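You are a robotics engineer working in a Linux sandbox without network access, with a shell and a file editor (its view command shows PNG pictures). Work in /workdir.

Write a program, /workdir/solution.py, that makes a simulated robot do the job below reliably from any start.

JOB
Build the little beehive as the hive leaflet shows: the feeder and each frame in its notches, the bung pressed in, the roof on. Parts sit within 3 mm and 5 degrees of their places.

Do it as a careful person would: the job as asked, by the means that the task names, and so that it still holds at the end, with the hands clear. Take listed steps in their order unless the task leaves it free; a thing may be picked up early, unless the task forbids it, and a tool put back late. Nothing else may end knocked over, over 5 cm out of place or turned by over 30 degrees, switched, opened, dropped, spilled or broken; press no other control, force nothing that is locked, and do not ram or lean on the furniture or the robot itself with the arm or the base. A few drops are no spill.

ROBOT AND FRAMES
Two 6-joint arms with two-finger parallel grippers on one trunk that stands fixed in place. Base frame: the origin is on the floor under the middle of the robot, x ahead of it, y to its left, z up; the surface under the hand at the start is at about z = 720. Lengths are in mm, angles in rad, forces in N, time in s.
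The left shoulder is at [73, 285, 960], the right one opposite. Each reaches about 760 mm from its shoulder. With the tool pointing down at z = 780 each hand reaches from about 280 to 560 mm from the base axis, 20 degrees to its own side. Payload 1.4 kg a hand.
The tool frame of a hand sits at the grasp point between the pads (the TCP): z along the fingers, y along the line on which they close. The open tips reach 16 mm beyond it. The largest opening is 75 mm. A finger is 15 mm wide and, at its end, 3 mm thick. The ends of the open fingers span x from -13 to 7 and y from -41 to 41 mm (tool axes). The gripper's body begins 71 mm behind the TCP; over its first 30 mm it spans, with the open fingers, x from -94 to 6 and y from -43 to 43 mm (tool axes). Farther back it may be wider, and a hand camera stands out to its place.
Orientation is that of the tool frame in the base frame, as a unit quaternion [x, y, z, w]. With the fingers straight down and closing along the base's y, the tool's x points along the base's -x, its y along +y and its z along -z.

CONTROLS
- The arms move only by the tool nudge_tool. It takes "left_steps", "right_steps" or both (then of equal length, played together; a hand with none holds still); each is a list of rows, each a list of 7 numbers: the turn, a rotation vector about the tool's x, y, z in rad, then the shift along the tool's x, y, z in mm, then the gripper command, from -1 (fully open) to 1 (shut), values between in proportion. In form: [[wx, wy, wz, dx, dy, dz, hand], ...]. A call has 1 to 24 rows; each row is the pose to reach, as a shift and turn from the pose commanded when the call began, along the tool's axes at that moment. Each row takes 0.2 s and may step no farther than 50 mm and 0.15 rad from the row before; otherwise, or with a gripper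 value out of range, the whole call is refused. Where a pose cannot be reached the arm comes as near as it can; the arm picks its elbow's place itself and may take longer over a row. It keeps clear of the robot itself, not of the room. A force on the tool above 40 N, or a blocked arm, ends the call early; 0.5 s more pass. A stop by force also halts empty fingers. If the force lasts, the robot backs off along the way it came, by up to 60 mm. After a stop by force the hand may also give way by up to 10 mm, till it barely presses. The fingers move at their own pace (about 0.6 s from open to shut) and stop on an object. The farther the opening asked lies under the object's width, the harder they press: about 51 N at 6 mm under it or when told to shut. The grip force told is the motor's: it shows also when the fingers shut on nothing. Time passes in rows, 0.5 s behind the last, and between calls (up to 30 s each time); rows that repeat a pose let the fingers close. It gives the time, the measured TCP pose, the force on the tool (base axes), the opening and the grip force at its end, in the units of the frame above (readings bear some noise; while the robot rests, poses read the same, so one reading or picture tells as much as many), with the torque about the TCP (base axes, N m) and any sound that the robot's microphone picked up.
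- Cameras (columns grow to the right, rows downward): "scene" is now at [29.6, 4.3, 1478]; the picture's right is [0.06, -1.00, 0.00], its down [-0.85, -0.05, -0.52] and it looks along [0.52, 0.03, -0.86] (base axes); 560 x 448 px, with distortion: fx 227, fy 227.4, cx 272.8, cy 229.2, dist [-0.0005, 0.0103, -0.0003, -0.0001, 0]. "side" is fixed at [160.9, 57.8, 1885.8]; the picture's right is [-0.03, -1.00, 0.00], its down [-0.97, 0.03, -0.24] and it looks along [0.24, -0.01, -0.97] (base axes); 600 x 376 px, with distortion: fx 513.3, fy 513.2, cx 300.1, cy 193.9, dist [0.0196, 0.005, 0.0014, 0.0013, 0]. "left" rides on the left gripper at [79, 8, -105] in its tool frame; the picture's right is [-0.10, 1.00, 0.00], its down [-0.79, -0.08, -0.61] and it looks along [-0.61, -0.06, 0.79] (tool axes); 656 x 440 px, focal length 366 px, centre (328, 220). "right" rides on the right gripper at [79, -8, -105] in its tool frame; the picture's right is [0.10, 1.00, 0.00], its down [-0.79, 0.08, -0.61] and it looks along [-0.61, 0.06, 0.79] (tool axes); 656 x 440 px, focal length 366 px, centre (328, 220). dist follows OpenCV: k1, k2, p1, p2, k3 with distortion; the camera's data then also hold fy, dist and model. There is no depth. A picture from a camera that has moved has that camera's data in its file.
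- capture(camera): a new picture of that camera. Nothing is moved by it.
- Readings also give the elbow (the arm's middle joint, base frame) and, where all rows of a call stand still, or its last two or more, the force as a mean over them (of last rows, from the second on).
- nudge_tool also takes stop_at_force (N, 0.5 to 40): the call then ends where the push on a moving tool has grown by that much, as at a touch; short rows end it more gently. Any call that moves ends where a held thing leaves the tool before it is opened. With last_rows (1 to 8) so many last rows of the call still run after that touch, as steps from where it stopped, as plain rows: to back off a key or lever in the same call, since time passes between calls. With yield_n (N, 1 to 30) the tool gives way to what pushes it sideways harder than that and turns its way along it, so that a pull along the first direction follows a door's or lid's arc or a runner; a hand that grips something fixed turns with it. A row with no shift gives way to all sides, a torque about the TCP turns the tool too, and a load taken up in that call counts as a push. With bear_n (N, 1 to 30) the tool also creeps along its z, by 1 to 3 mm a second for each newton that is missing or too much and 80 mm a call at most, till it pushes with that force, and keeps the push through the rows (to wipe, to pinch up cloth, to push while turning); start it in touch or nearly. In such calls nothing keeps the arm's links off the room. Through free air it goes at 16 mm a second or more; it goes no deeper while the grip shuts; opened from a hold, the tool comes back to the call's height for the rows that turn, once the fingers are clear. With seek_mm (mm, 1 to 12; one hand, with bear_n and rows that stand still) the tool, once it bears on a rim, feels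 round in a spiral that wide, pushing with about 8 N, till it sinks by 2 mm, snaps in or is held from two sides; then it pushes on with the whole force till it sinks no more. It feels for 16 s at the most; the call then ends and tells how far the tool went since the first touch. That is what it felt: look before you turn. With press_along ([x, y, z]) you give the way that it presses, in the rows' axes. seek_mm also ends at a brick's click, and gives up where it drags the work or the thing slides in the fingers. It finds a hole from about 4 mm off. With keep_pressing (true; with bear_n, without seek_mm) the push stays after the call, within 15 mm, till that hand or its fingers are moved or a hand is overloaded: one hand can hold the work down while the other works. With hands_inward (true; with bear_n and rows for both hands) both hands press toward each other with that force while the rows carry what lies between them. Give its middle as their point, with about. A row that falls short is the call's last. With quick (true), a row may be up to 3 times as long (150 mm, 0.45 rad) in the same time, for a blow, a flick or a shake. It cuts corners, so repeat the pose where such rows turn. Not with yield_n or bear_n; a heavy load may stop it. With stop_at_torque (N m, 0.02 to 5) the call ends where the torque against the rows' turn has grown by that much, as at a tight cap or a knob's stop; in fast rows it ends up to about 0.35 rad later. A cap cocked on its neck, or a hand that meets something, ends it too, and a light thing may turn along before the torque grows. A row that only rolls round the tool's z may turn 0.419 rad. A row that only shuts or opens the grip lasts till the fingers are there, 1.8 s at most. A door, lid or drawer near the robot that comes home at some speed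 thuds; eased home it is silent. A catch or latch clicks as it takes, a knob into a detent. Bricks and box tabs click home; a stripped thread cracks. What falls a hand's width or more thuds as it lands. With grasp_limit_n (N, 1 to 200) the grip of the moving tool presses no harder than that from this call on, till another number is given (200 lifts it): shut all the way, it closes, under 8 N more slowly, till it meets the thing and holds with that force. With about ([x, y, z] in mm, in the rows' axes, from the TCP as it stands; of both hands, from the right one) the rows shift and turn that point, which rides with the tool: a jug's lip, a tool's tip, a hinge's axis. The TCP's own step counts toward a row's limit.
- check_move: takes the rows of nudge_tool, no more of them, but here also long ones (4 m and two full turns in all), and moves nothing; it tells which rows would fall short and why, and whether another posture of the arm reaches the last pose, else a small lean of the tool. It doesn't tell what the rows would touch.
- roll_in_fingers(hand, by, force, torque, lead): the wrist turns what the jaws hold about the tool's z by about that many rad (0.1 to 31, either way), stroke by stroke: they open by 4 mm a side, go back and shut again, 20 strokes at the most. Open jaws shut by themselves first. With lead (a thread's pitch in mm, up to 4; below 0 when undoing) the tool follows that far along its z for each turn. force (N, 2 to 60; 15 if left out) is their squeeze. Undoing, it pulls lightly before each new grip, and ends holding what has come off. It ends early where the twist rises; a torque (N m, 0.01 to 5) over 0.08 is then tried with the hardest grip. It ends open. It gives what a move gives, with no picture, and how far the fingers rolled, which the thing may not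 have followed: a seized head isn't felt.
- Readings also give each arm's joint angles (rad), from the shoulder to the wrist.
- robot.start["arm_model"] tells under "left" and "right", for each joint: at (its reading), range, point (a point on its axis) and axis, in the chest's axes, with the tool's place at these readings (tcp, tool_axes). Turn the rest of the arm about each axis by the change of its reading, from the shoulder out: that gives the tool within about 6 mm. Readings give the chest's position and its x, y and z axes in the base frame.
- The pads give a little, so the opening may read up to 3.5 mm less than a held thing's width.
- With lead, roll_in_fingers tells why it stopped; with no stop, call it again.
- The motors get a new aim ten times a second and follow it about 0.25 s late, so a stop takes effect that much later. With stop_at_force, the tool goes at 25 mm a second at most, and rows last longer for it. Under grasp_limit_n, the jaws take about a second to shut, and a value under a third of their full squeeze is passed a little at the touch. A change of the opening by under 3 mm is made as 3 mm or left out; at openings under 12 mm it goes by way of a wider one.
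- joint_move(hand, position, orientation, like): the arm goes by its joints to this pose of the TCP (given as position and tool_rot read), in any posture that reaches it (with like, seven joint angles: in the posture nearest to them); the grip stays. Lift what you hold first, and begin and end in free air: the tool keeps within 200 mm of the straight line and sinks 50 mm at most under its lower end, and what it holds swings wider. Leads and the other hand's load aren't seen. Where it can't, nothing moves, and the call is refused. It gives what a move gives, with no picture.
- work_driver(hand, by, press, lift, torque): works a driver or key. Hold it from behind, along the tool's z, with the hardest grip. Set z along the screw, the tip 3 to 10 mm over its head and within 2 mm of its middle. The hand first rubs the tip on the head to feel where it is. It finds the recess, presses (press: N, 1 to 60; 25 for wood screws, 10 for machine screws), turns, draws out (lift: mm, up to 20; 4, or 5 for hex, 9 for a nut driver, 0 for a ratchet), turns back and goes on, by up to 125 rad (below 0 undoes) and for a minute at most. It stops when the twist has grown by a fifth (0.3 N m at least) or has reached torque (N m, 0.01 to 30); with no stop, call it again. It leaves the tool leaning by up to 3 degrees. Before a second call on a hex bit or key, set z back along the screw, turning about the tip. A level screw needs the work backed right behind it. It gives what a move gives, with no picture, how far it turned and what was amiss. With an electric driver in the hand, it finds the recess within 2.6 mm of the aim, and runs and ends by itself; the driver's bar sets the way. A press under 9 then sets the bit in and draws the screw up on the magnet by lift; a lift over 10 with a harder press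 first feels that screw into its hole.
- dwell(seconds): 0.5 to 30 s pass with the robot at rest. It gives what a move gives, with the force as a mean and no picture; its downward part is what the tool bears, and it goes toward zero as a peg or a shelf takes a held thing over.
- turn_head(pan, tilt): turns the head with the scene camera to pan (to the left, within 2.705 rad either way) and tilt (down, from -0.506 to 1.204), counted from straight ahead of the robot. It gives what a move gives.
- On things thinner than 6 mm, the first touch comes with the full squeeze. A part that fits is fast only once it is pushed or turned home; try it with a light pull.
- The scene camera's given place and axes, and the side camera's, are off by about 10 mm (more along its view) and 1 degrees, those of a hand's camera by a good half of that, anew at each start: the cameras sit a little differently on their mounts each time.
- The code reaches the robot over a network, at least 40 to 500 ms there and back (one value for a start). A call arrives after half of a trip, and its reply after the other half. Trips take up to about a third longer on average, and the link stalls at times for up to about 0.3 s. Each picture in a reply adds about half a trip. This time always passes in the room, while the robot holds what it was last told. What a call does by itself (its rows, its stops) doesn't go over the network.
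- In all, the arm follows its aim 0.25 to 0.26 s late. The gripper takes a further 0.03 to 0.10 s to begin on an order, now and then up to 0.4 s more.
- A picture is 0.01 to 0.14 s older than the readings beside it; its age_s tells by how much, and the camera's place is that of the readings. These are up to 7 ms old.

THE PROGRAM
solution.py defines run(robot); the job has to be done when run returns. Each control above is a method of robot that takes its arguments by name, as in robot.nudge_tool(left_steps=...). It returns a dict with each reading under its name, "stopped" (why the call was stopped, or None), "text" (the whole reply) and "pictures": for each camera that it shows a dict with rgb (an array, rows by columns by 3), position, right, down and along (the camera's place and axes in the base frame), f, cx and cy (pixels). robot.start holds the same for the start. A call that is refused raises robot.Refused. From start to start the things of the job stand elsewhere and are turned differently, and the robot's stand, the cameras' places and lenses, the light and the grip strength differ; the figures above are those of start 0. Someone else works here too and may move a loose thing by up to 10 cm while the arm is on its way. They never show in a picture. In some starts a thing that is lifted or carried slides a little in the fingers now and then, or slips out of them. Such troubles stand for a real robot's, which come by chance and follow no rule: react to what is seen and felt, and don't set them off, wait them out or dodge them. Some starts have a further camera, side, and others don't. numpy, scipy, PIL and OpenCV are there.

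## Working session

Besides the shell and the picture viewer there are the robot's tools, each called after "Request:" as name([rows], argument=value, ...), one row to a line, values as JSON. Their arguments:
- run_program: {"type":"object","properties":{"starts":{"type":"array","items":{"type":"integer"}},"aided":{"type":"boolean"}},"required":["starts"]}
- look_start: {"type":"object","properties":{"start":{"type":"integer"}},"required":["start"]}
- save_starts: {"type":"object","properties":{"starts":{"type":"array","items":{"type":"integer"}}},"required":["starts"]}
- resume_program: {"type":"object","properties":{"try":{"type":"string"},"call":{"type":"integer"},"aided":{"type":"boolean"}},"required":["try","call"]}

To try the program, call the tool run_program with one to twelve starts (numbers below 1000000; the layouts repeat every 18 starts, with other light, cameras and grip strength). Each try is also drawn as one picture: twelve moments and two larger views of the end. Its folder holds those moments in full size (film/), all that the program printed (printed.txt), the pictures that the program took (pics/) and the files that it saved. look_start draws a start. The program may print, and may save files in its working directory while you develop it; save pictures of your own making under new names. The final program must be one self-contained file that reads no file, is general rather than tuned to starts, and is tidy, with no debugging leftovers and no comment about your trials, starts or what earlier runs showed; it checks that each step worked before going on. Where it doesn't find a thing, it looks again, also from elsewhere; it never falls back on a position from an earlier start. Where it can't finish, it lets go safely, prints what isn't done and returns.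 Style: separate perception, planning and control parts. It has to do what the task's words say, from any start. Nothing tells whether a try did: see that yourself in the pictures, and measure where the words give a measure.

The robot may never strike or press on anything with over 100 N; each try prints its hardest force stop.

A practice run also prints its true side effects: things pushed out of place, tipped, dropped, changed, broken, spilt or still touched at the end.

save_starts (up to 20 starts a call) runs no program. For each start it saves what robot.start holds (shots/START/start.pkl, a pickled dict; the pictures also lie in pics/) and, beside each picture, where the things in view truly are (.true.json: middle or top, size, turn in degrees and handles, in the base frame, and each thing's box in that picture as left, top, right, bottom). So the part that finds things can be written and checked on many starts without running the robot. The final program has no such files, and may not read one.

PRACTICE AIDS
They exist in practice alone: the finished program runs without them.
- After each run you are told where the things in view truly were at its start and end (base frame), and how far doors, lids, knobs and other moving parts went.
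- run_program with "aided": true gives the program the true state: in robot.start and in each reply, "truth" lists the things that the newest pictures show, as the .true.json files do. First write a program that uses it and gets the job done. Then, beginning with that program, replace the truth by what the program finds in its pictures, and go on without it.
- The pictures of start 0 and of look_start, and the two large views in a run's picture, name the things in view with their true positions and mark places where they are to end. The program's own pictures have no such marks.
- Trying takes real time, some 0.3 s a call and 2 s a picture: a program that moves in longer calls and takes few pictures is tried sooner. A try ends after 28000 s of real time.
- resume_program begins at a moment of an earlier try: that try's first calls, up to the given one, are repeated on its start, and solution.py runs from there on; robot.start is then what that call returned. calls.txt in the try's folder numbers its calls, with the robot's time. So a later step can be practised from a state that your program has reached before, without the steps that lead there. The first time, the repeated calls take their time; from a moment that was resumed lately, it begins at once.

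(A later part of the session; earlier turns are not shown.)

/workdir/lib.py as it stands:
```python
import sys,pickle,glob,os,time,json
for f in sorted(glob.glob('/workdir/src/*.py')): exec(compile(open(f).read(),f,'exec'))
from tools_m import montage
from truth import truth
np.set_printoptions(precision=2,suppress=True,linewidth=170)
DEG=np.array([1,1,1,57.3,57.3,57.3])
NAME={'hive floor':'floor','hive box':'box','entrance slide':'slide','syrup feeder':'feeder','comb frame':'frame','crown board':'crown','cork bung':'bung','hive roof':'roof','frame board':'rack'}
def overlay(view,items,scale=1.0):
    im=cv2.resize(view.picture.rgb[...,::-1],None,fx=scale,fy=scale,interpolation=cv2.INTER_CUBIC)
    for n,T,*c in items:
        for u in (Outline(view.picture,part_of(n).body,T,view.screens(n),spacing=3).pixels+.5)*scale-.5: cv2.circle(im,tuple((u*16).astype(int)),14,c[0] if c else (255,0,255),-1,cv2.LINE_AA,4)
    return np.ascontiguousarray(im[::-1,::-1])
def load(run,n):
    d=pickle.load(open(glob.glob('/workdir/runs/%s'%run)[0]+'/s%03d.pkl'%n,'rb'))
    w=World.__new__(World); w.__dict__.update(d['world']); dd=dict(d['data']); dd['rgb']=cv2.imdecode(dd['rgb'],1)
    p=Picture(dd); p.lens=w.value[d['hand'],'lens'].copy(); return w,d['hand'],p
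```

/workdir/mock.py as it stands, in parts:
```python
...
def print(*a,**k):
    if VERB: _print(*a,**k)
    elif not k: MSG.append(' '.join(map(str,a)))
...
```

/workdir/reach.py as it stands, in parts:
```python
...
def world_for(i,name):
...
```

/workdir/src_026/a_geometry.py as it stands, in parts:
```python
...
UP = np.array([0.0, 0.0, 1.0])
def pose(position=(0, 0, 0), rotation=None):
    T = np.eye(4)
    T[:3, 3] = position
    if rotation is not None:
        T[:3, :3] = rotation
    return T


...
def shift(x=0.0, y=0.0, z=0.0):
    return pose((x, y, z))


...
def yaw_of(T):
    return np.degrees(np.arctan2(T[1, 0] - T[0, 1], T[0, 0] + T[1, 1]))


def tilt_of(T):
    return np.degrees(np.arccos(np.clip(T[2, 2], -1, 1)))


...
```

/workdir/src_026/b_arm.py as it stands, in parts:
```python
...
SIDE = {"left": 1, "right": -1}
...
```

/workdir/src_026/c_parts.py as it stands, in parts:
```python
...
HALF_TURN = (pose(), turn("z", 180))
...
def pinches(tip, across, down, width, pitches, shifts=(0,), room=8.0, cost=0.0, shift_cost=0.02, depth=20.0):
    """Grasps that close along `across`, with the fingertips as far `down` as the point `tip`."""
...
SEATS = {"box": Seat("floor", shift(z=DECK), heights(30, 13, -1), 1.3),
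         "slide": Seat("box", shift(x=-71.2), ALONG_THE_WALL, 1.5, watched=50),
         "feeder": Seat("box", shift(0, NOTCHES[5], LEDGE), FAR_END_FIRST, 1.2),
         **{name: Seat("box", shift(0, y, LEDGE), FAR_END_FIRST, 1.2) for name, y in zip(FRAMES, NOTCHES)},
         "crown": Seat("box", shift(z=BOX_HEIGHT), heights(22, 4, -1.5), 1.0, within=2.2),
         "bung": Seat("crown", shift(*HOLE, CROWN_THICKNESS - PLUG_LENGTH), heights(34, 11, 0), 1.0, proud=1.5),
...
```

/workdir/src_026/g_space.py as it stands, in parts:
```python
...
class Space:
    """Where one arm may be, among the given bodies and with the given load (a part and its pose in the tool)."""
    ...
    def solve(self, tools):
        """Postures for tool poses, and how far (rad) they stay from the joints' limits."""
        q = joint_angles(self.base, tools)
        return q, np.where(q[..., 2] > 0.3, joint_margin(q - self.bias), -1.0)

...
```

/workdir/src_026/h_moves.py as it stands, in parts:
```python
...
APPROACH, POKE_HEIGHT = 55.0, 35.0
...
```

View /workdir/v/a.png

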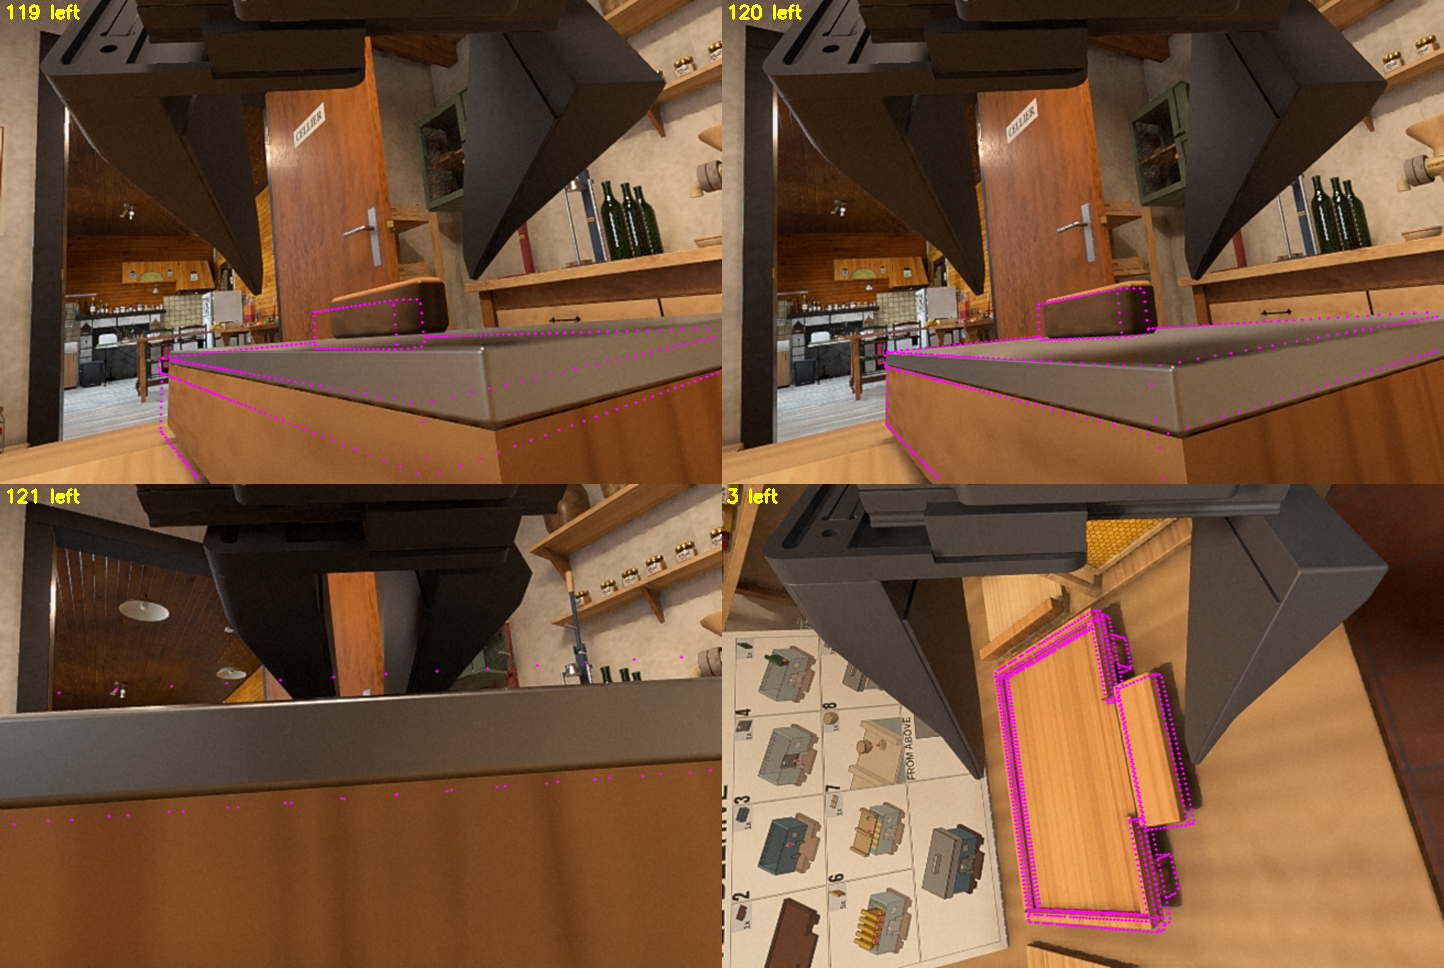

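```bash
cd /workdir; export OMP_NUM_THREADS=1 OPENBLAS_NUM_THREADS=1; cat reach.py | head -30; cat > t_.py <<'E'
from reach import *
for i in range(18):
    w=world_for(i,'roof'); T=w.pose('roof'); S=w.pose('box')@SEATS['roof'].place
    print(i,'roof',T[:3,3].round(),round(yaw_of(T)),round(tilt_of(T)),'seat',S[:2,3].round())
    if i not in (1,2,4,5,6,8,10,14,17): continue
    for h in SIDE:
        sp=Space(w,h,())
        for label,poses in (('seat',[S,shift(z=58)@S]),('pick',[T,shift(z=25)@T])):
            out={}
            for pitch in range(-85,86,10):
                best=-9
                for A in HALF_TURN:
                  for off in (0,-24,24):
                    for g in pinches((0,0,48),X,-UP,15.6,[pitch],[off]):
                        tools=np.array([P@A@g.T for P in poses]+[poses[0]@A@g.T@shift(z=-APPROACH)])
                        best=max(best,sp.solve(tools)[1].min())
                if best>0: out[pitch]=round(float(best),2)
            if out: print('    ',h,label,out)
E
python t_.py
```

```text
from lib import *
TRUE=pickle.load(open('/workdir/v/truth18.pkl','rb'))
def world_for(i,name):
    P=TRUE[i]; w=World(); w.surveyed=True
    for h in SIDE: w.read(h,shift(270,300*SIDE[h],1100)@DOWN); w.width[h]=75.
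    w.put('floor',P['floor'],spread(1,1)); w.put('rack',P['rack'],spread(1,1)); done=True
    for n,s in SEATS.items():
        if n==name: done=False
        T=w.pose(s.base)@s.place if done else P[n].copy()
        if not done and n not in FRAMES and T[2,3]<800: T[2,3]+=max(0,720-apply(T,part_of(n).body.corners)[:,2].min())
        w.put(n,T,spread(1,1))
    return w
def best(w,name,T,grasps,hands=SIDE,app=(0,15,35)):
    out=[]; bodies=obstacles(w,[name]); G=np.array([g.T for g in grasps]); part=part_of(name)
    for h in hands:
        sp=Space(w,h,bodies+[(part.body,T)]*(name!='bung')); q,m=sp.solve(T@G); m=np.minimum(m,sp.solve(shift(z=25)@T@G)[1])
        for k in np.argsort(-m):
            if m[k]<0: break
            g=grasps[k]; c=sp.clearance(sp.solve(np.array([T@g.T@shift(z=-d) for d in app]))[0],g.opening,8.).min()
            if c>1: out.append((h[0],round(float(m[k]),2),g.tag,round(float(c),1)))
            if len(out)>=(3 if h=='left' else 6): break
    return out
def fam(tip,across,down,width,pitches,shifts,room,roll=0,yaw=0):
    out=[]
    for p in pitches:
        for s in shifts:
            for g in pinches(tip,across,down,width,(p,),(s,),room):
                c=np.array(tip,float)-8*np.array(down); al=np.cross(across,down)
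                M=pose(c)@from_twist(np.r_[0,0,0,np.radians(yaw)*np.array(down)])@from_twist(np.r_[0,0,0,np.radians(roll)*al])@pose(-c)
                g.T=pose(-np.array(down)*abs(np.sin(np.radians(roll)))*(width/2+room-3))@M@g.T; g.tag=(p,s,roll,yaw); out.append(g)
0 roof [581. 384. 730.] -3 0 seat [514.  50.]
1 roof [718. 397. 729.] 141 0 seat [564.   0.]
     left seat {-65: 0.05, -55: 0.13, -45: 0.13, 65: 0.32, 75: 0.19, 85: 0.06}
     left pick {55: 0.26, 65: 0.54, 75: 0.46, 85: 0.43}
     right seat {-65: 0.05, -55: 0.13, -45: 0.13, 65: 0.32, 75: 0.19, 85: 0.06}
2 roof [610. 379. 730.] 5 0 seat [564.  50.]
     left seat {-75: 0.11, -65: 0.26, -55: 0.29, -45: 0.18, 65: 0.31, 75: 0.14}
     right seat {65: 0.24, 75: 0.26, 85: 0.15}
3 roof [555. 420. 727.] -176 0 seat [414.  50.]
4 roof [673. 427. 728.] 180 0 seat [564.  50.]
     left seat {-75: 0.11, -65: 0.26, -55: 0.29, -45: 0.18, 65: 0.31, 75: 0.14}
     right seat {65: 0.24, 75: 0.26, 85: 0.15}
5 roof [632. 374. 730.] -106 0 seat [514.   0.]
     left seat {-65: 0.01, -55: 0.1, -45: 0.13, -35: 0.13, -25: 0.11, 45: 0.34, 55: 0.52, 65: 0.37, 75: 0.21, 85: 0.08}
     left pick {25: 0.49, 35: 0.85, 45: 1.04, 55: 0.99, 65: 0.92, 75: 0.54, 85: 0.16}
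     right seat {-65: 0.01, -55: 0.1, -45: 0.13, -35: 0.13, -25: 0.11, 45: 0.34, 55: 0.52, 65: 0.37, 75: 0.21, 85: 0.08}
6 roof [634. 383. 730.] -5 0 seat [564.  50.]
     left seat {-75: 0.11, -65: 0.26, -55: 0.29, -45: 0.18, 65: 0.31, 75: 0.14}
     right seat {65: 0.24, 75: 0.26, 85: 0.15}
7 roof [559. 428. 727.] -147 0 seat [464.   0.]
8 roof [677. 453. 729.] 148 0 seat [564.  50.]
     left seat {-75: 0.11, -65: 0.26, -55: 0.29, -45: 0.18, 65: 0.31, 75: 0.14}
     left pick {45: 0.23, 55: 0.57, 65: 0.55, 75: 0.45, 85: 0.38}
     right seat {65: 0.24, 75: 0.26, 85: 0.15}
9 roof [594. 437. 730.] 50 0 seat [464.  50.]
10 roof [574. 339. 730.] 4 0 seat [514.   0.]
     left seat {-65: 0.01, -55: 0.1, -45: 0.13, -35: 0.13, -25: 0.11, 45: 0.34, 55: 0.52, 65: 0.37, 75: 0.21, 85: 0.08}
     left pick {-5: 0.03, 5: 0.02, 15: 0.02}
     right seat {-65: 0.01, -55: 0.1, -45: 0.13, -35: 0.13, -25: 0.11, 45: 0.34, 55: 0.52, 65: 0.37, 75: 0.21, 85: 0.08}
11 roof [579. 358. 729.] -24 0 seat [464. -50.]
12 roof [524. 394. 730.] -100 0 seat [414.  50.]
13 roof [505. 443. 728.] -1 0 seat [414.  50.]
14 roof [641. 375. 730.] 64 0 seat [514.   0.]
     left seat {-65: 0.01, -55: 0.1, -45: 0.13, -35: 0.13, -25: 0.11, 45: 0.34, 55: 0.52, 65: 0.37, 75: 0.21, 85: 0.08}
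     left pick {25: 0.26, 35: 0.68, 45: 0.91, 55: 0.83, 65: 0.73, 75: 0.64, 85: 0.29}
     right seat {-65: 0.01, -55: 0.1, -45: 0.13, -35: 0.13, -25: 0.11, 45: 0.34, 55: 0.52, 65: 0.37, 75: 0.21, 85: 0.08}
15 roof [533. 395. 729.] -5 0 seat [464.   0.]
16 roof [530. 370. 730.] -4 0 seat [464.  50.]
17 roof [687. 326. 730.] -1 0 seat [614.   0.]
     left seat {85: 0.05}
     right seat {85: 0.05}
```

```bash
cd /workdir; ls; wc -l src/*; cat build.sh; cat ed.py
```

```text
__pycache__
build.sh
cmp.py
crop.py
dev.py
dev2.py
dev_fing.py
dev_id.py
dev_k.py
dev_peek.py
dev_press.py
dev_rec.py
dev_seed.py
dev_survey.py
e1.py
ed.py
feel.py
fing.py
fitdim.py
kin0.py
lib.py
lib0.py
lib1.py
m1.py
m2.py
m3.py
m4.py
m5.py
m_box.py
m_floor.py
m_rack.py
m_rest.py
mock.py
mont.py
pics
reach.py
runs
scoreview.py
shots
shots_of.py
show.py
solution.py
src
src_024
src_026
start0
stats.py
sub.py
t1.py
t2.py
t3.py
t4.py
t5.py
t6.py
t7.py
t8.py
t9.py
t_.py
tools_m.py
tr.py
truth.py
v
why.py
   211 src/a_geometry.py
   130 src/b_arm.py
   235 src/c_parts.py
   232 src/d_match.py
   204 src/e_world.py
   239 src/f_search.py
   147 src/g_space.py
   290 src/h_moves.py
    77 src/i_views.py
   171 src/j_arms.py
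    96 src/k_eyes.py
   201 src/l_scout.py
   263 src/m_hands.py
   149 src/n_job.py
  2645 total
#!/bin/bash
# build.sh [dev files...] : solution.py from src/ plus development tails
cd /workdir; { first=1; for f in src/*.py "$@"; do [ $first = 1 ] || printf '\n\n'; first=0; cat $f; done; } > solution.py; python -m py_compile solution.py && wc -l solution.py
def edit(p,*pairs):
    p='/workdir/src/'+p if '/' not in p else p
    s=open(p).read()
    for a,b in pairs:
        assert s.count(a)==1,(p,a,s.count(a)); s=s.replace(a,b)
    open(p,'w').write(s)
def between(p,start,end,new):
    p='/workdir/src/'+p if '/' not in p else p
    s=open(p).read(); a=s.index(start); b=s.index(end,a) if end else len(s); open(p,'w').write(s[:a]+new+s[b:])
```

```bash
cd /workdir; cat src/a_geometry.py src/b_arm.py src/c_parts.py
```

```text
import collections
import functools
import itertools

import cv2
import numpy as np
from scipy.sparse.csgraph import dijkstra
from scipy.spatial import ConvexHull
from scipy.spatial.transform import Rotation

# ======================================================================================
# Geometry: poses are 4 x 4 matrices in mm, bodies are unions of convex solids
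# ======================================================================================

UP = np.array([0.0, 0.0, 1.0])


def pose(position=(0, 0, 0), rotation=None):
    T = np.eye(4)
    T[:3, 3] = position
    if rotation is not None:
        T[:3, :3] = rotation
    return T


def turn(axis, degrees):
    return pose(rotation=Rotation.from_euler(axis, degrees, degrees=True).as_matrix())


def shift(x=0.0, y=0.0, z=0.0):
    return pose((x, y, z))


def inverse(T):
    out = np.zeros_like(T)
    out[..., :3, :3] = np.swapaxes(T[..., :3, :3], -1, -2)
    out[..., :3, 3] = -np.einsum("...ji,...j->...i", T[..., :3, :3], T[..., :3, 3])
    out[..., 3, 3] = 1
    return out


def apply(T, points):
    return points @ np.swapaxes(T[..., :3, :3], -1, -2) + (T[:3, 3] if T.ndim == 2 else T[..., None, :3, 3])


def from_twist(v):
    """Pose from a shift (mm) and a rotation vector (rad)."""
    return pose(v[:3], cv2.Rodrigues(np.array(v[3:6], float))[0])


def to_twist(T):
    return np.r_[T[:3, 3], Rotation.from_matrix(T[:3, :3]).as_rotvec()]


def skew(v):
    return np.array([[0, -v[2], v[1]], [v[2], 0, -v[0]], [-v[1], v[0], 0]])


def adjoint(T):
    """Maps a small twist in T's own axes to the axes that T is given in."""
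    R = T[:3, :3]
    return np.block([[R, skew(T[:3, 3]) @ R], [np.zeros((3, 3)), R]])


def unit(v):
    return v / (np.linalg.norm(v, axis=-1, keepdims=True) + 1e-12)


def yaw_of(T):
    return np.degrees(np.arctan2(T[1, 0] - T[0, 1], T[0, 0] + T[1, 1]))


def tilt_of(T):
    return np.degrees(np.arccos(np.clip(T[2, 2], -1, 1)))


def gap(A, B):
    """Distance (mm) and angle (degrees) between two poses."""
    v = to_twist(inverse(A) @ B)
    return np.linalg.norm(v[:3]), np.degrees(np.linalg.norm(v[3:]))


def blend(A, B, share):
    return A @ from_twist(to_twist(inverse(A) @ B) * share)


class Solid:
    """A convex solid. Its material tells which flush joints show as edges."""

    def __init__(self, corners, material="wood", smooth=False):
        hull = ConvexHull(np.array(corners, float))
        self.corners = hull.points[hull.vertices]
        self.material, self.smooth = material, smooth
        _, first = np.unique(hull.equations.round(4) + 0.0, axis=0, return_index=True)
        self.planes = hull.equations[first]
        self.edges = []
        for a, (face, others) in enumerate(zip(hull.simplices, hull.neighbors)):
            for k, b in enumerate(others):
                normals = hull.equations[[a, b], :3]
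                if a < b and normals[0] @ normals[1] < 0.9999:
                    self.edges.append((*hull.points[np.delete(face, k)], *normals))

    def depth(self, points):
        """Below zero inside; outside it is a lower bound of the distance."""
        return (points @ self.planes[:, :3].T + self.planes[:, 3]).max(-1)


def block(x, y, z, material="wood"):
    return Solid(list(itertools.product(x, y, z)), material)


def loft(*levels, material="wood"):
    """Hull of rectangles, each given as (x range, y range, z)."""
    return Solid([(a, b, z) for x, y, z in levels for a in x for b in y], material)


def lathe(*levels, material="wood", centre=(0, 0), sides=24):
    """Hull of circles, each given as (radius, z)."""
    angles = np.arange(sides) * 2 * np.pi / sides
    ring = np.c_[np.cos(angles), np.sin(angles)]
    return Solid([(*(centre + r * c), z) for r, z in levels for c in ring], material, smooth=True)


def moved(solids, T):
    return [Solid(apply(T, s.corners), s.material, s.smooth) for s in solids]


def span(a, b, side=1):
    return sorted((a * side, b * side))


class Body:
    """A union of convex solids, with points sampled along its visible edges."""

    def __init__(self, solids, spacing=4.0, lines=()):
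        self.solids, self.spacing = solids, spacing
        self.corners = np.vstack([s.corners for s in solids])
        self.low, self.high = self.corners.min(0), self.corners.max(0)
        self.middle = (self.low + self.high) / 2
        self.radius = np.linalg.norm(self.high - self.middle)
        most = max(len(s.planes) for s in solids)
        self.planes = np.stack([np.resize(s.planes, (most, 4)) for s in solids], 1)
        bounds = np.array([(s.corners.min(0), s.corners.max(0)) for s in solids])
        self.box_middles, self.box_halves = bounds.mean(1), (bounds[:, 1] - bounds[:, 0]) / 2
        self.lines = lines
        if spacing:
            self._sample_edges(spacing, lines)

    def _sample_edges(self, spacing, lines):
        rows = []
        edges = [(*e, s.smooth) for s in self.solids for e in s.edges] + [(*l, False) for l in lines]
        for number, (a, b, n1, n2, smooth) in enumerate(edges):
            a, b = np.array(a, float), np.array(b, float)
            length = np.linalg.norm(b - a)
            count = max(1, round(length / spacing))
            outline_only = smooth and np.dot(n1, n2) > 0.9
            if length > 1.5:
                for t in (np.arange(count) + 0.5) / count:
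                    rows.append([*(a + t * (b - a)), *unit(b - a), *n1, *n2, outline_only, number,
                                 number >= len(edges) - len(lines)])
        rows = np.array(rows, float)
        rows = rows[np.sort(np.unique(rows[:, :3].round(1), axis=0, return_index=True)[1])]
        points, along, n1 = rows[:, :3], rows[:, 3:6], rows[:, 6:9]
        angles = (np.arange(24) + 0.5) * np.pi / 12
        ring = points[:, None] + 0.2 * (np.cos(angles)[:, None] * n1[:, None]
                                        + np.sin(angles)[:, None] * np.cross(along, n1)[:, None])
        inside = np.array([s.depth(ring) < 0 for s in self.solids])
        filled = inside.any(0).sum(1)
        materials = sum(inside[[s.material == m for s in self.solids]].any((0, 2)).astype(int)
                        for m in {s.material for s in self.solids})
        keep = (filled < 24) & ((filled != 12) | (materials > 1) | (rows[:, 12] > 0)) | (rows[:, 14] > 0)
        rows = rows[keep]
        self.points, self.along = rows[:, :3], rows[:, 3:6]
        self.normals = rows[:, 6:12].reshape(-1, 2, 3)
        self.outline_only, self.edge = rows[:, 12] > 0, rows[:, 13].astype(int)

    def keep_edges(self, keep):
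        for name in ("points", "along", "normals", "outline_only", "edge"):
            setattr(self, name, getattr(self, name)[keep])

    def distance(self, points, limit):
        """Distance of points from the solids' bounding boxes (below zero inside), no more than limit."""
        out = np.array(np.broadcast_to(limit, len(points)), float)
        near = np.flatnonzero((np.abs(points - self.middle) - (self.high - self.middle)).max(1) < out)
        over = np.abs(points[near, None] - self.box_middles) - self.box_halves
        outside = np.sqrt((np.maximum(over, 0) ** 2).sum(2)) + np.minimum(over.max(2), 0)
        out[near] = np.minimum(out[near], outside.min(1))
        return out

    def hides(self, points, eye, grow=-0.05, start=0.4):
        """Which of the points the body hides from the eye (all in the body's axes)."""
        rays = eye - points
        length = np.linalg.norm(rays, axis=1)
        rays = rays / length[:, None]
        hidden = np.zeros(len(points), bool)
        with np.errstate(divide="ignore", invalid="ignore"):
            t = (np.array([self.low - grow, self.high + grow])[:, None] - points) / rays
        near = np.maximum(t.min(0).max(1), start) < np.minimum(t.max(0).min(1), length)
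        height = self.planes[..., :3] @ points[near].T + self.planes[..., 3:] - grow
        rate = self.planes[..., :3] @ rays[near].T
        t = -height / np.where(np.abs(rate) < 1e-9, 1e-9, rate)
        enter = np.where(rate <= -1e-9, t, start).max(0)
        leave = np.where(rate > -1e-9, t, np.inf).min(0)
        hidden[near] = (np.maximum(enter, start) < np.minimum(leave, length[near])).any(0)
        return hidden

    def visible(self, eye):
        """Indices of the edge points seen from the eye, given in the body's axes."""
        facing = np.einsum("nkj,nj->nk", self.normals, eye - self.points) > 0
        index = np.flatnonzero(~self.outline_only | (facing[:, 0] != facing[:, 1]))
        return index[~self.hides(self.points[index], eye)]
# ======================================================================================
# The robot: kinematics and shape
# ======================================================================================

SIDE = {"left": 1, "right": -1}
OTHER = {"left": "right", "right": "left"}
DOWN = pose(rotation=np.diag([-1.0, 1.0, -1.0]))
OPEN_WIDTH = 75.0
JOINT_LOW = np.array([-1.9, -1.536, 0.44, -1.536, -1.42, -2.059])
JOINT_HIGH = np.array([1.9, 2.059, 3.054, 1.536, 1.42, 2.059])
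JOINT_AXES = (2, 1, 1, 1, 0, 2)
UPPER_ARM, FOREARM, WRIST = 264.0, np.array([-60.0, 0.0, 245.0]), 74.0
TCP_OFFSET, FINGERTIP = np.array([44.0, 0.0, 166.3]), np.array([0.0, 0.0, 15.8])
STIFFNESS = np.array([80.0, 80.0, 80.0, 10.0, 10.0, 10.0])  # N m per rad
FRICTION = np.radians([0.15, 0.3, 0.15, 0.2, 0.2, 0.2])  # how far each joint trails its command
CAMERA_MOUNT = {"left": from_twist(np.r_[79.1, 7.6, -105.0, np.radians([-28.43, -31.35, 91.74])]),
                "right": from_twist(np.r_[79.0, -8.0, -104.3, np.radians([-30.58, -27.72, 81.09])])}


def shoulder(hand):
    return shift(60, 300 * SIDE[hand], 960)


def hinge(axis, angle):
    T = np.zeros(np.shape(angle) + (4, 4))
    i, j = (axis + 1) % 3, (axis + 2) % 3
    T[..., axis, axis] = T[..., 3, 3] = 1
    T[..., i, i] = T[..., j, j] = np.cos(angle)
    T[..., j, i] = np.sin(angle)
    T[..., i, j] = -np.sin(angle)
    return T


LINK_STEPS = (pose(), shift(x=20), shift(z=UPPER_ARM), pose(FOREARM) @ turn("y", 180), shift(z=-WRIST), pose())


def link_poses(base, q):
    """Poses of the six links and of the tool, for any number of postures."""
    poses = [base]
    for k, (step, axis) in enumerate(zip(LINK_STEPS, JOINT_AXES)):
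        poses.append(poses[-1] @ step @ hinge(axis, q[..., k]))
    return np.stack(poses[1:] + [poses[-1] @ DOWN @ pose(TCP_OFFSET)], -3)


def joint_angles(base, tool):
    """Elbow-up postures for tool poses; a pose out of reach gets a straight elbow, which is out of range."""
    wrist = inverse(base) @ tool @ pose(-TCP_OFFSET) @ DOWN
    x, y, z = (wrist[..., k, 3] for k in range(3))
    heading = np.arctan2(y, x)
    M = hinge(2, -heading) @ wrist
    pitch = np.arctan2(M[..., 0, 2], M[..., 2, 2])
    out, up = np.hypot(x, y) - 20 + WRIST * np.sin(pitch), z + WRIST * np.cos(pitch)
    reach, forearm = np.hypot(out, up), np.linalg.norm(FOREARM)
    bend = np.arccos(np.clip((reach ** 2 - UPPER_ARM ** 2 - forearm ** 2) / (2 * UPPER_ARM * forearm), -1, 1))
    lean = np.arctan2(out, up) - np.arctan2(forearm * np.sin(bend), UPPER_ARM + forearm * np.cos(bend))
    elbow = bend + np.arctan2(-FOREARM[0], FOREARM[2])
    return np.stack([heading, lean, elbow, pitch - lean - elbow + np.pi, np.arcsin(np.clip(-M[..., 1, 2], -1, 1)),
                     np.arctan2(M[..., 1, 0], M[..., 1, 1])], -1)


def joint_margin(q):
    return np.minimum(q - JOINT_LOW, JOINT_HIGH - q).min(-1)


def gravity_torques(poses, load=0.0, load_at=FINGERTIP):
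    """Torques (N m) that the weight of the links and of a load (kg, in tool axes) puts on the joints."""
    links = np.array([1, 2, 3, 4, 6, 6])
    centres = np.array([(0, 0, 132), FOREARM / 2, (0, 0, -37), (0, 0, 0), (-35, 0, -100), load_at], float)
    weights = 9.81e-3 * np.array([1.3, 1.0, 0.45, 0.4, 0.6, load]) * (links >= np.arange(6)[:, None])
    levers = weights @ apply(poses[links], centres[:, None])[:, 0] - weights.sum(1)[:, None] * poses[:6, :3, 3]
    axes = poses[np.arange(6), :3, JOINT_AXES]
    return levers[:, 0] * axes[:, 1] - levers[:, 1] * axes[:, 0]


def sag(q, *load):
    """How far (rad) the joints give way to a load; the motors themselves bear the links."""
    links = link_poses(pose(), q)
    return (gravity_torques(links, *load) - gravity_torques(links)) / STIFFNESS


# A finger's sections from tip to root (z, back and front in x, thickness): as it looks, and the room it needs.
FINGER = np.array([(15.8, -5.4, 5.3, 2.74), (3.2, -16.9, 5.9, 4.47), (-13, -27.6, 6.7, 6.7), (-53.8, -54.7, 8.4, 21.9)])
FINGER_ROOM = np.array([(15.8, -5.4, 5.3, 2.7), (11, -9.8, 5.5, 3.4), (6, -14.3, 5.8, 4.1), (1, -19, 6, 5),
                        (-5, -24.7, 6.3, 6.2), (-13, -32, 6.7, 8), (-21, -39.5, 7, 10.5), (-29, -47.5, 7.4, 13.2),
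                        (-37, -57, 7.7, 16), (-45, -70, 8, 19), (-54, -85, 8.4, 22)])
# Rounded bars of the arm: link (6 is the tool), the two ends, radius.
ARM_BARS = ((1, (0, 0, 150), (0, 0, 264), 46), (2, (0, 0, 0), (-60, 0, 60), 46), (2, (-60, 0, 60), (-60, 0, 245), 42),
            (3, (0, 0, 0), (0, 0, -74), 42), (3, (0, 0, -74), (70, 0, -74), 36),
            (6, (-44, 0, -115), (-44, 0, -190), 33), (6, (-83, 0, -100), (-83, 0, -105), 17),
            (6, (-16, 0, -128), (75, 0, -128), 11), (6, (85, -8, -122), (85, 8, -122), 19))


def finger_solids(width, sections):
    return [loft(*[((back, front), span(width / 2, width / 2 + thick, side), z) for z, back, front, thick in pair])
            for side in (1, -1) for pair in zip(sections, sections[1:])]


@functools.lru_cache(maxsize=None)
def finger_outline(width):
    """The fingers as their own camera sees them."""
    body = Body(finger_solids(width, FINGER), 1.5)
    x, y, z = body.points.T
    joint = np.isclose(z[:, None], FINGER[1:, 0]).any(1)
    body.keep_edges((z > -50) & ~joint & ~((np.abs(y) < width / 2 + 0.01) & (x > 3) & (z < 15.7)))
    body.outline_only[:] = True
    return body


@functools.lru_cache(maxsize=None)
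def gripper_body(width):
    roots = [block((-98, 8), span(width / 2, width / 2 + 23, side), (-70, -54)) for side in (1, -1)]
    return Body(finger_solids(width, FINGER_ROOM) + roots + [block((-98, 8), (-43, 43), (-95, -62))], 0)


LINK_BODIES = [(link, Body([block(*np.c_[np.minimum(a, b) - 0.9 * r, np.maximum(a, b) + 0.9 * r])], 0))
               for link, a, b, r in ARM_BARS]


@functools.lru_cache(maxsize=None)
def arm_balls(width):
    """Balls that fill an arm: rows of link, centre and radius."""
    balls = [(link, *centre, r) for link, a, b, r in ARM_BARS
             for centre in np.linspace(a, b, 2 + int(np.linalg.norm(np.subtract(a, b)) / r))]
    balls += [(6, x, y, -80, 17) for x in np.linspace(-85, -5, 5) for y in (-30, 0, 30)]
    for side in (1, -1):
        balls += [(6, x, side * (width / 2 + 11), -64, 13) for x in np.linspace(-88, -2, 7)]
        for z, back, front, thick in FINGER_ROOM:
            balls += [(6, x, side * (width / 2 + y), z, 0) for y in np.linspace(0, thick, 2 + int(thick / 8))
                      for x in np.linspace(back, front, 2 + int((front - back) / 9)) if y in (0, thick) or x in (back, front)]
    return np.array(balls)
# ======================================================================================
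# The parts: shapes, ways to grip them, ways they can lie. Axes: x away from the robot,
# y along the hive to the left, z up, as the part sits in the finished hive.
# ======================================================================================

TABLE, BOARD = 720.0, 730.0
NOTCHES = 85.0 - 34 * np.arange(6)
DECK, LEDGE, BOX_HEIGHT, RACK_LEDGE = 30.0, 92.0, 105.0, 76.0
CROWN_THICKNESS, CROWN_HEIGHT, HOLE = 8.0, 26.0, (0.0, -82.0)
PLUG_LENGTH, ROOF_DEPTH = 7.0, 36.0
X, Y = np.array([1.0, 0.0, 0.0]), np.array([0.0, 1.0, 0.0])
BOTH = (1, -1)
HALF_TURN = (pose(), turn("z", 180))


class Grasp:
    """A tool pose in the part's axes, with the part's width there, the opening to come with, and how far
    before it the fingers may first meet the part. Fingers that come askew turn the part as they shut."""

    def __init__(self, T, width, opening, cost, depth=20.0, askew=0):
        self.T, self.width, self.opening, self.cost, self.depth = T, width, opening, cost, depth
        self.askew, self.coming = askew, turn("z", askew) @ T

    def turned(self, degrees):
        return Grasp(self.T, self.width, OPEN_WIDTH, self.cost, self.depth + 10, degrees) if degrees else self


def pinches(tip, across, down, width, pitches, shifts=(0,), room=8.0, cost=0.0, shift_cost=0.02, depth=20.0):
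    """Grasps that close along `across`, with the fingertips as far `down` as the point `tip`."""
    grasps = []
    for sign, pitch, offset in itertools.product(BOTH, pitches, shifts):
        upright = pose(tip, np.c_[np.cross(sign * across, down), sign * across, down])
        s, c = np.sin(np.radians(pitch)), np.cos(np.radians(pitch))
        lowest = max(z * c + x * s for z, back, front, _ in FINGER[:2] for x in (back, front))
        T = upright @ shift(offset + 8 * s, 0, -lowest) @ turn("y", -pitch)
        grasps.append(Grasp(T, width, min(OPEN_WIDTH, width + 2 * room),
                            cost + (pitch / 60) ** 2 + shift_cost * abs(offset), depth))
    return grasps


class Part:
    def __init__(self, solids, mass=0.0, grasps=(), rests=(pose(),), alike=(pose(),), spacing=4.0, lines=(),
                 wobble=3.0, lookalikes=()):
        self.body = Body(solids, spacing, lines)
        self.mass, self.grasps, self.alike, self.wobble = mass, list(grasps), alike, wobble
        self.lookalikes = lookalikes
        self.rests = [shift(z=-apply(T, self.body.corners)[:, 2].min()) @ T for T in rests]
        skin, self.patches = [], []
        for solid, middle, half in zip(solids, self.body.box_middles, self.body.box_halves):
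            grid = np.array(list(itertools.product(*[np.linspace(-1, 1, 2 + int(h / 10)) for h in half])))
            skin.append(middle + half * grid[np.abs(grid).max(1) == 1])
            for axis, side, a, b in itertools.product(range(3), BOTH, (-0.6, 0, 0.6), (-0.5, 0.5)):
                if solid.material in COLOURS and np.prod(half) / half[axis] > 100:
                    point = middle + half * np.roll([side, a, b], axis) + 0.2 * side * np.eye(3)[axis]
                    self.patches.append((point, solid.material))
        skin = np.vstack(skin)
        self.skin = skin[np.unique((skin / 7).round(), axis=0, return_index=True)[1]]


COLOURS = ("paint", "metal", "comb")


def tooth(x, y, z, material):
    """One of the bevelled teeth between two notches."""
    return loft((x, (y - 7.25, y + 7.25), z), (x, (y - 7.25, y + 7.25), z + 4.8), (x, (y - 4.4, y + 4.4), z + 9.1),
                material=material)


def make_floor():
    def rim(x, y, top_x, top_y):
        return loft((x, y, DECK), (x, y, 33.6), (top_x, top_y, 38))

    long = (-123.1, 123.1)
    solids = [block((-77.6, 77.6), (-130.5, 130.5), (20.5, DECK)), rim((67.5, 77.5), long, (70.2, 77.5), long),
              block((-115.7, -77.7), (-59.6, 59.6), (18.8, 28.5), "landing")]
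    for s in BOTH:
        solids += [rim((-77.5, 77.5), span(123.1, 133, s), (-77.5, 77.5), span(125.8, 133, s)),
                   rim((-77.5, -67.5), span(49.9, 123.1, s), (-77.5, -70.2), span(49.9, 123.1, s)),
                   block((-76.9, 76.9), span(83.6, 113.5, s), (0, 20.5))]
    return Part(solids, wobble=0.1, lookalikes=HALF_TURN[1:])


def make_box():
    inner, top = (-108.3, 108.3), BOX_HEIGHT
    solids = [block((52.6, 66.5), inner, (0, LEDGE), "paint"), block((-66.5, -52.6), inner, (12, LEDGE), "paint"),
              block((-66.8, -66.5), (-96, -66), (46.5, 76.5), "paper")]
    grasps = []
    for s in BOTH:
        post, plate = span(34.2, 43.2, s), span(27.2, 43.2, s)
        solids += [block((-66.5, 66.5), span(108.3, 122, s), (0, top), "paint"),
                   block(span(60.6, 66.5, s), inner, (LEDGE, top), "paint"),
                   block((-66.5, -52.6), span(25, 108.3, s), (0, 12), "paint"),
                   loft(((-72, -66.5), post, 0), ((-72, -66.5), post, 40), ((-72, -66.5), span(35.7, 41.7, s), 44.6),
                        material="tin"),
                   loft(((-74.5, -72), plate, 0), ((-74.5, -72), plate, 39), ((-74.5, -73.5), plate, 44.7),
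                        material="tin")]
        solids += [tooth(span(52.6, 60.6, s), 34 * k, LEDGE, "tin") for k in range(-3, 4)]
        grasps += pinches((59.55 * s, 0, 60), X, -UP, 13.9, range(-24, 49, 12), (0, -15, 15), room=14,
                          shift_cost=0.04, depth=45)
        grasps += pinches((0, 115.15 * s, 60), Y, -UP, 13.7, range(0, 49, 12), room=14, cost=2.0, depth=45)
    return Part(solids, 0.35, grasps, lookalikes=HALF_TURN[1:])


def top_bar_grasps(body_width):
    """The grasps that frames and feeder share: by the bar, by the body, and by the ends of the bar."""
    grasps = pinches((0, 0, -9), Y, -UP, 18, range(-10, 71, 10), (0, 20, -20, 34, -34), room=4.5)
    grasps += pinches((0, 0, -48), Y, UP, body_width, (0, 30), cost=0.5)
    for s in BOTH:
        grasps += pinches((26 * s, 0, -42), Y, -s * X, body_width, (-30, 0, 30), cost=0.5)
    return grasps


def frame_solids():
    return [block((-59.3, 59.3), (-9, 9), (0, 10.3), "bar"), block((-41.4, 41.4), (-7.9, 7.9), (-70.3, -63.2)),
            block((-41.4, 41.4), (-6, 6), (-63.2, 0), "comb"),
            *[block(span(41.4, 47.4, s), (-7.9, 7.9), (-70.3, 0)) for s in BOTH]]


def make_frame():
    grasps = top_bar_grasps(15.8)
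    for s, end in itertools.product(BOTH, BOTH):
        grasps += pinches((56.5 * end, -5 * s, 5.15), UP, -s * Y, 10.3, (0,), room=6, cost=1.5)
    return Part(frame_solids(), 0.04, grasps, (pose(), turn("x", 90)), HALF_TURN, 3.0)


def make_feeder():
    solids = [block((-59.3, 59.3), (-9.1, 9.1), (0, 10.3)), block((-46.6, 46.6), (-11.6, 11.6), (-70.3, -15.5), "paint"),
              *[block(span(42, 45, s), (-7.7, 7.7), (-15.5, 0), "paint") for s in BOTH]]
    grasps = top_bar_grasps(23.2)
    for s in BOTH:
        grasps += pinches((0, -7 * s, 5.15), UP, -s * Y, 10.3, (-15, 0, 15, 30), (0, 15, -15), room=5, cost=0.7)
    label = [((40 * s, -9.1, 10.3), (40 * s, 9.1, 10.3), UP, UP) for s in BOTH]
    part = Part(solids, 0.05, grasps, (pose(), turn("x", 90)), HALF_TURN, 3.0, label)
    part.patches += [(np.array([x, 0, 10.5]), "paint") for x in np.linspace(-32, 32, 8)]
    return part


def rack_solids():
    solids = [block((-68, 227), (-197.5, 106.5), (-10, 0), "board"), block((-66, 9), (-156.7, -150.9), (0, 21)),
              block((-66, 9), (-167.9, -162.1), (0, 21))]
    for s in BOTH:
        x = span(52.2, 62.5, s)
        solids += [block(x, (-106.5, 106.5), (65.7, RACK_LEDGE), "rail")]
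        solids += [tooth(x, y, RACK_LEDGE, "wood") for y in (-101.5, -68, -34, 0, 34, 68, 101.5)]
        solids += [block(span(53.4, 62, s), span(98.6, 107, t), (0, 65.7)) for t in BOTH]
    return solids


def make_full_rack():
    solids = rack_solids()[1:]
    for y in NOTCHES[:5]:
        solids += moved(frame_solids(), shift(0, y, RACK_LEDGE))
    return Part(solids, wobble=0.2, lookalikes=[shift(0, 34) @ turn("z", 180)])


def make_slide():
    plate = (0, 4.1)
    solids = [loft((plate, (-30.8, 30.8), 0), (plate, (-33, 33), 2.2), (plate, (-33, 33), 75.7), material="metal"),
              block((-19, 0), (-8.6, 8.6), (57.3, 75.3))]
    slots = [((0, y + 2.1 * s, 5), (0, y + 2.1 * s, 12), -X, -X) for y in 7.6 * (np.arange(6) - 2.5) for s in BOTH]
    grasps = pinches((-2.5, 0, 66), Y, X, 18, range(-60, 61, 15), room=9)
    grasps += pinches((-2.5, 0, 66), UP, X, 18, (-30, 0, 30), room=9, cost=0.5)
    for z, deep, cost in ((12, 1.5, 3.0), (20, 4, 1.0), (28, 6, 0.3), (38, 6, 0.0), (50, 6, 0.2), (62, 6, 0.5), (70, 6, 1.0)):
        grasps += pinches((-deep, 0, z), Y, -X, 66, range(-45, 61, 15), cost=cost)
    rests = (turn("y", -71), turn("y", -90), turn("y", 90))
    turned = [shift(2, 0, 38) @ T @ shift(-2, 0, -38) for T in (turn("x", 180), turn("y", 180), turn("z", 180))]
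    return Part(solids, 0.06, grasps, rests, spacing=2.0, lines=slots, wobble=9.0, lookalikes=turned)


def make_crown():
    t = CROWN_THICKNESS
    solids = [block((-66.2, 66.2), (-122, 122), (0, t), "ply"),
              *[block((-65.7, 65.7), (y - 6.7, y + 6.7), (t, 25.3)) for y in (-115, 0, 115)]]
    angles = np.linspace(0, 2 * np.pi, 25)
    ring = np.c_[HOLE[0] + 13 * np.cos(angles), HOLE[1] + 13 * np.sin(angles), np.full(25, t)]
    grasps = pinches((0, 0, t + 2.5), Y, -UP, 13.4, range(-30, 71, 10), (0, 15, -15, 30, -30, 45, -45), room=12,
                     shift_cost=0.04)
    return Part(solids, 0.15, grasps, lines=[(a, b, UP, UP) for a, b in zip(ring, ring[1:])], lookalikes=HALF_TURN[1:])


def make_bung():
    solids = [lathe((16.2, PLUG_LENGTH), (16.2, 22), (14.7, 23.5)), lathe((10.3, 0), (11.8, 1.5), (11.8, PLUG_LENGTH))]
    turns = [turn("z", a) for a in range(0, 360, 15)]
    grasps = [grasp for T in turns[:12] for grasp in pinches((0, 0, 10.5), T[:3, 1], -UP, 31.5, (0, 20, 35, 45, 55), room=7)]
    return Part(solids, 0.005, grasps, alike=turns, spacing=2.0)


def make_roof():
    solids = [block((-76.7, 76.7), (-132.5, 132.5), (36.8, 46), "metal"), block((-75.2, 75.2), (-131, 131), (0, 36.8)),
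              block((-7.6, 7.6), (-38.5, 38.5), (46, 66.5))]
    grasps = pinches((0, 0, 48), X, -UP, 15.6, range(-35, 86, 10), (0, 12, -12, 24, -24, 34, -34), room=12,
                     shift_cost=0.08)
    return Part(solids, 0.3, grasps, alike=HALF_TURN)


PARTS = {"floor": make_floor(), "box": make_box(), "slide": make_slide(), "feeder": make_feeder(),
         "frame": make_frame(), "crown": make_crown(), "bung": make_bung(), "roof": make_roof(),
         "rack": Part(rack_solids()), "stock": make_full_rack()}
FRAMES = [f"frame {k}" for k in range(1, 6)]


def part_of(name):
    return PARTS[name.split()[0]]


class Seat:
    """A part's place on its base, and its way there as offsets from that place: first where it waits, then where
    it is lined up to within the play, then the steps by which it feels its way in. It counts as seated when it is
    seen within so far beside its place, and no higher than SEATED; a tight fit stands proud till it is pressed.
    `watched` is the height that the other hand's camera looks at."""

    def __init__(self, base, place, way, play, watched=0.0, within=4.0, proud=0.0):
        self.base, self.place, self.play, self.watched, self.proud = base, place, play, watched, proud
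        self.hover, self.entry, *self.steps = way
        self.limits = np.array([within, SEATED + proud])


def heights(*values):
    return [shift(z=value) for value in values]


SEATED = 2.6
ALONG_THE_WALL = [shift(-16, 0, 60), shift(-5, 0, 52), *[shift(0.7, 0, z) @ turn("y", -1.5) for z in (50, 37)],
                  *heights(18, -2)]
FAR_END_FIRST = [shift(x, 0, z) @ turn("y", tilt)
                 for x, z, tilt in ((0, 98, 0), (-2, 19, 2), (-2, 10, 2), (1.5, 6, 1), (0, -2, 0))]

# The steps of the leaflet, in their order.
SEATS = {"box": Seat("floor", shift(z=DECK), heights(30, 13, -1), 1.3),
         "slide": Seat("box", shift(x=-71.2), ALONG_THE_WALL, 1.5, watched=50),
         "feeder": Seat("box", shift(0, NOTCHES[5], LEDGE), FAR_END_FIRST, 1.2),
         **{name: Seat("box", shift(0, y, LEDGE), FAR_END_FIRST, 1.2) for name, y in zip(FRAMES, NOTCHES)},
         "crown": Seat("box", shift(z=BOX_HEIGHT), heights(22, 4, -1.5), 1.0, within=2.2),
         "bung": Seat("crown", shift(*HOLE, CROWN_THICKNESS - PLUG_LENGTH), heights(34, 11, 0), 1.0, proud=1.5),
         "roof": Seat("box", shift(z=BOX_HEIGHT + CROWN_HEIGHT - ROOF_DEPTH), heights(58, 41, 28, 14, 3, -2), 1.3)}
```

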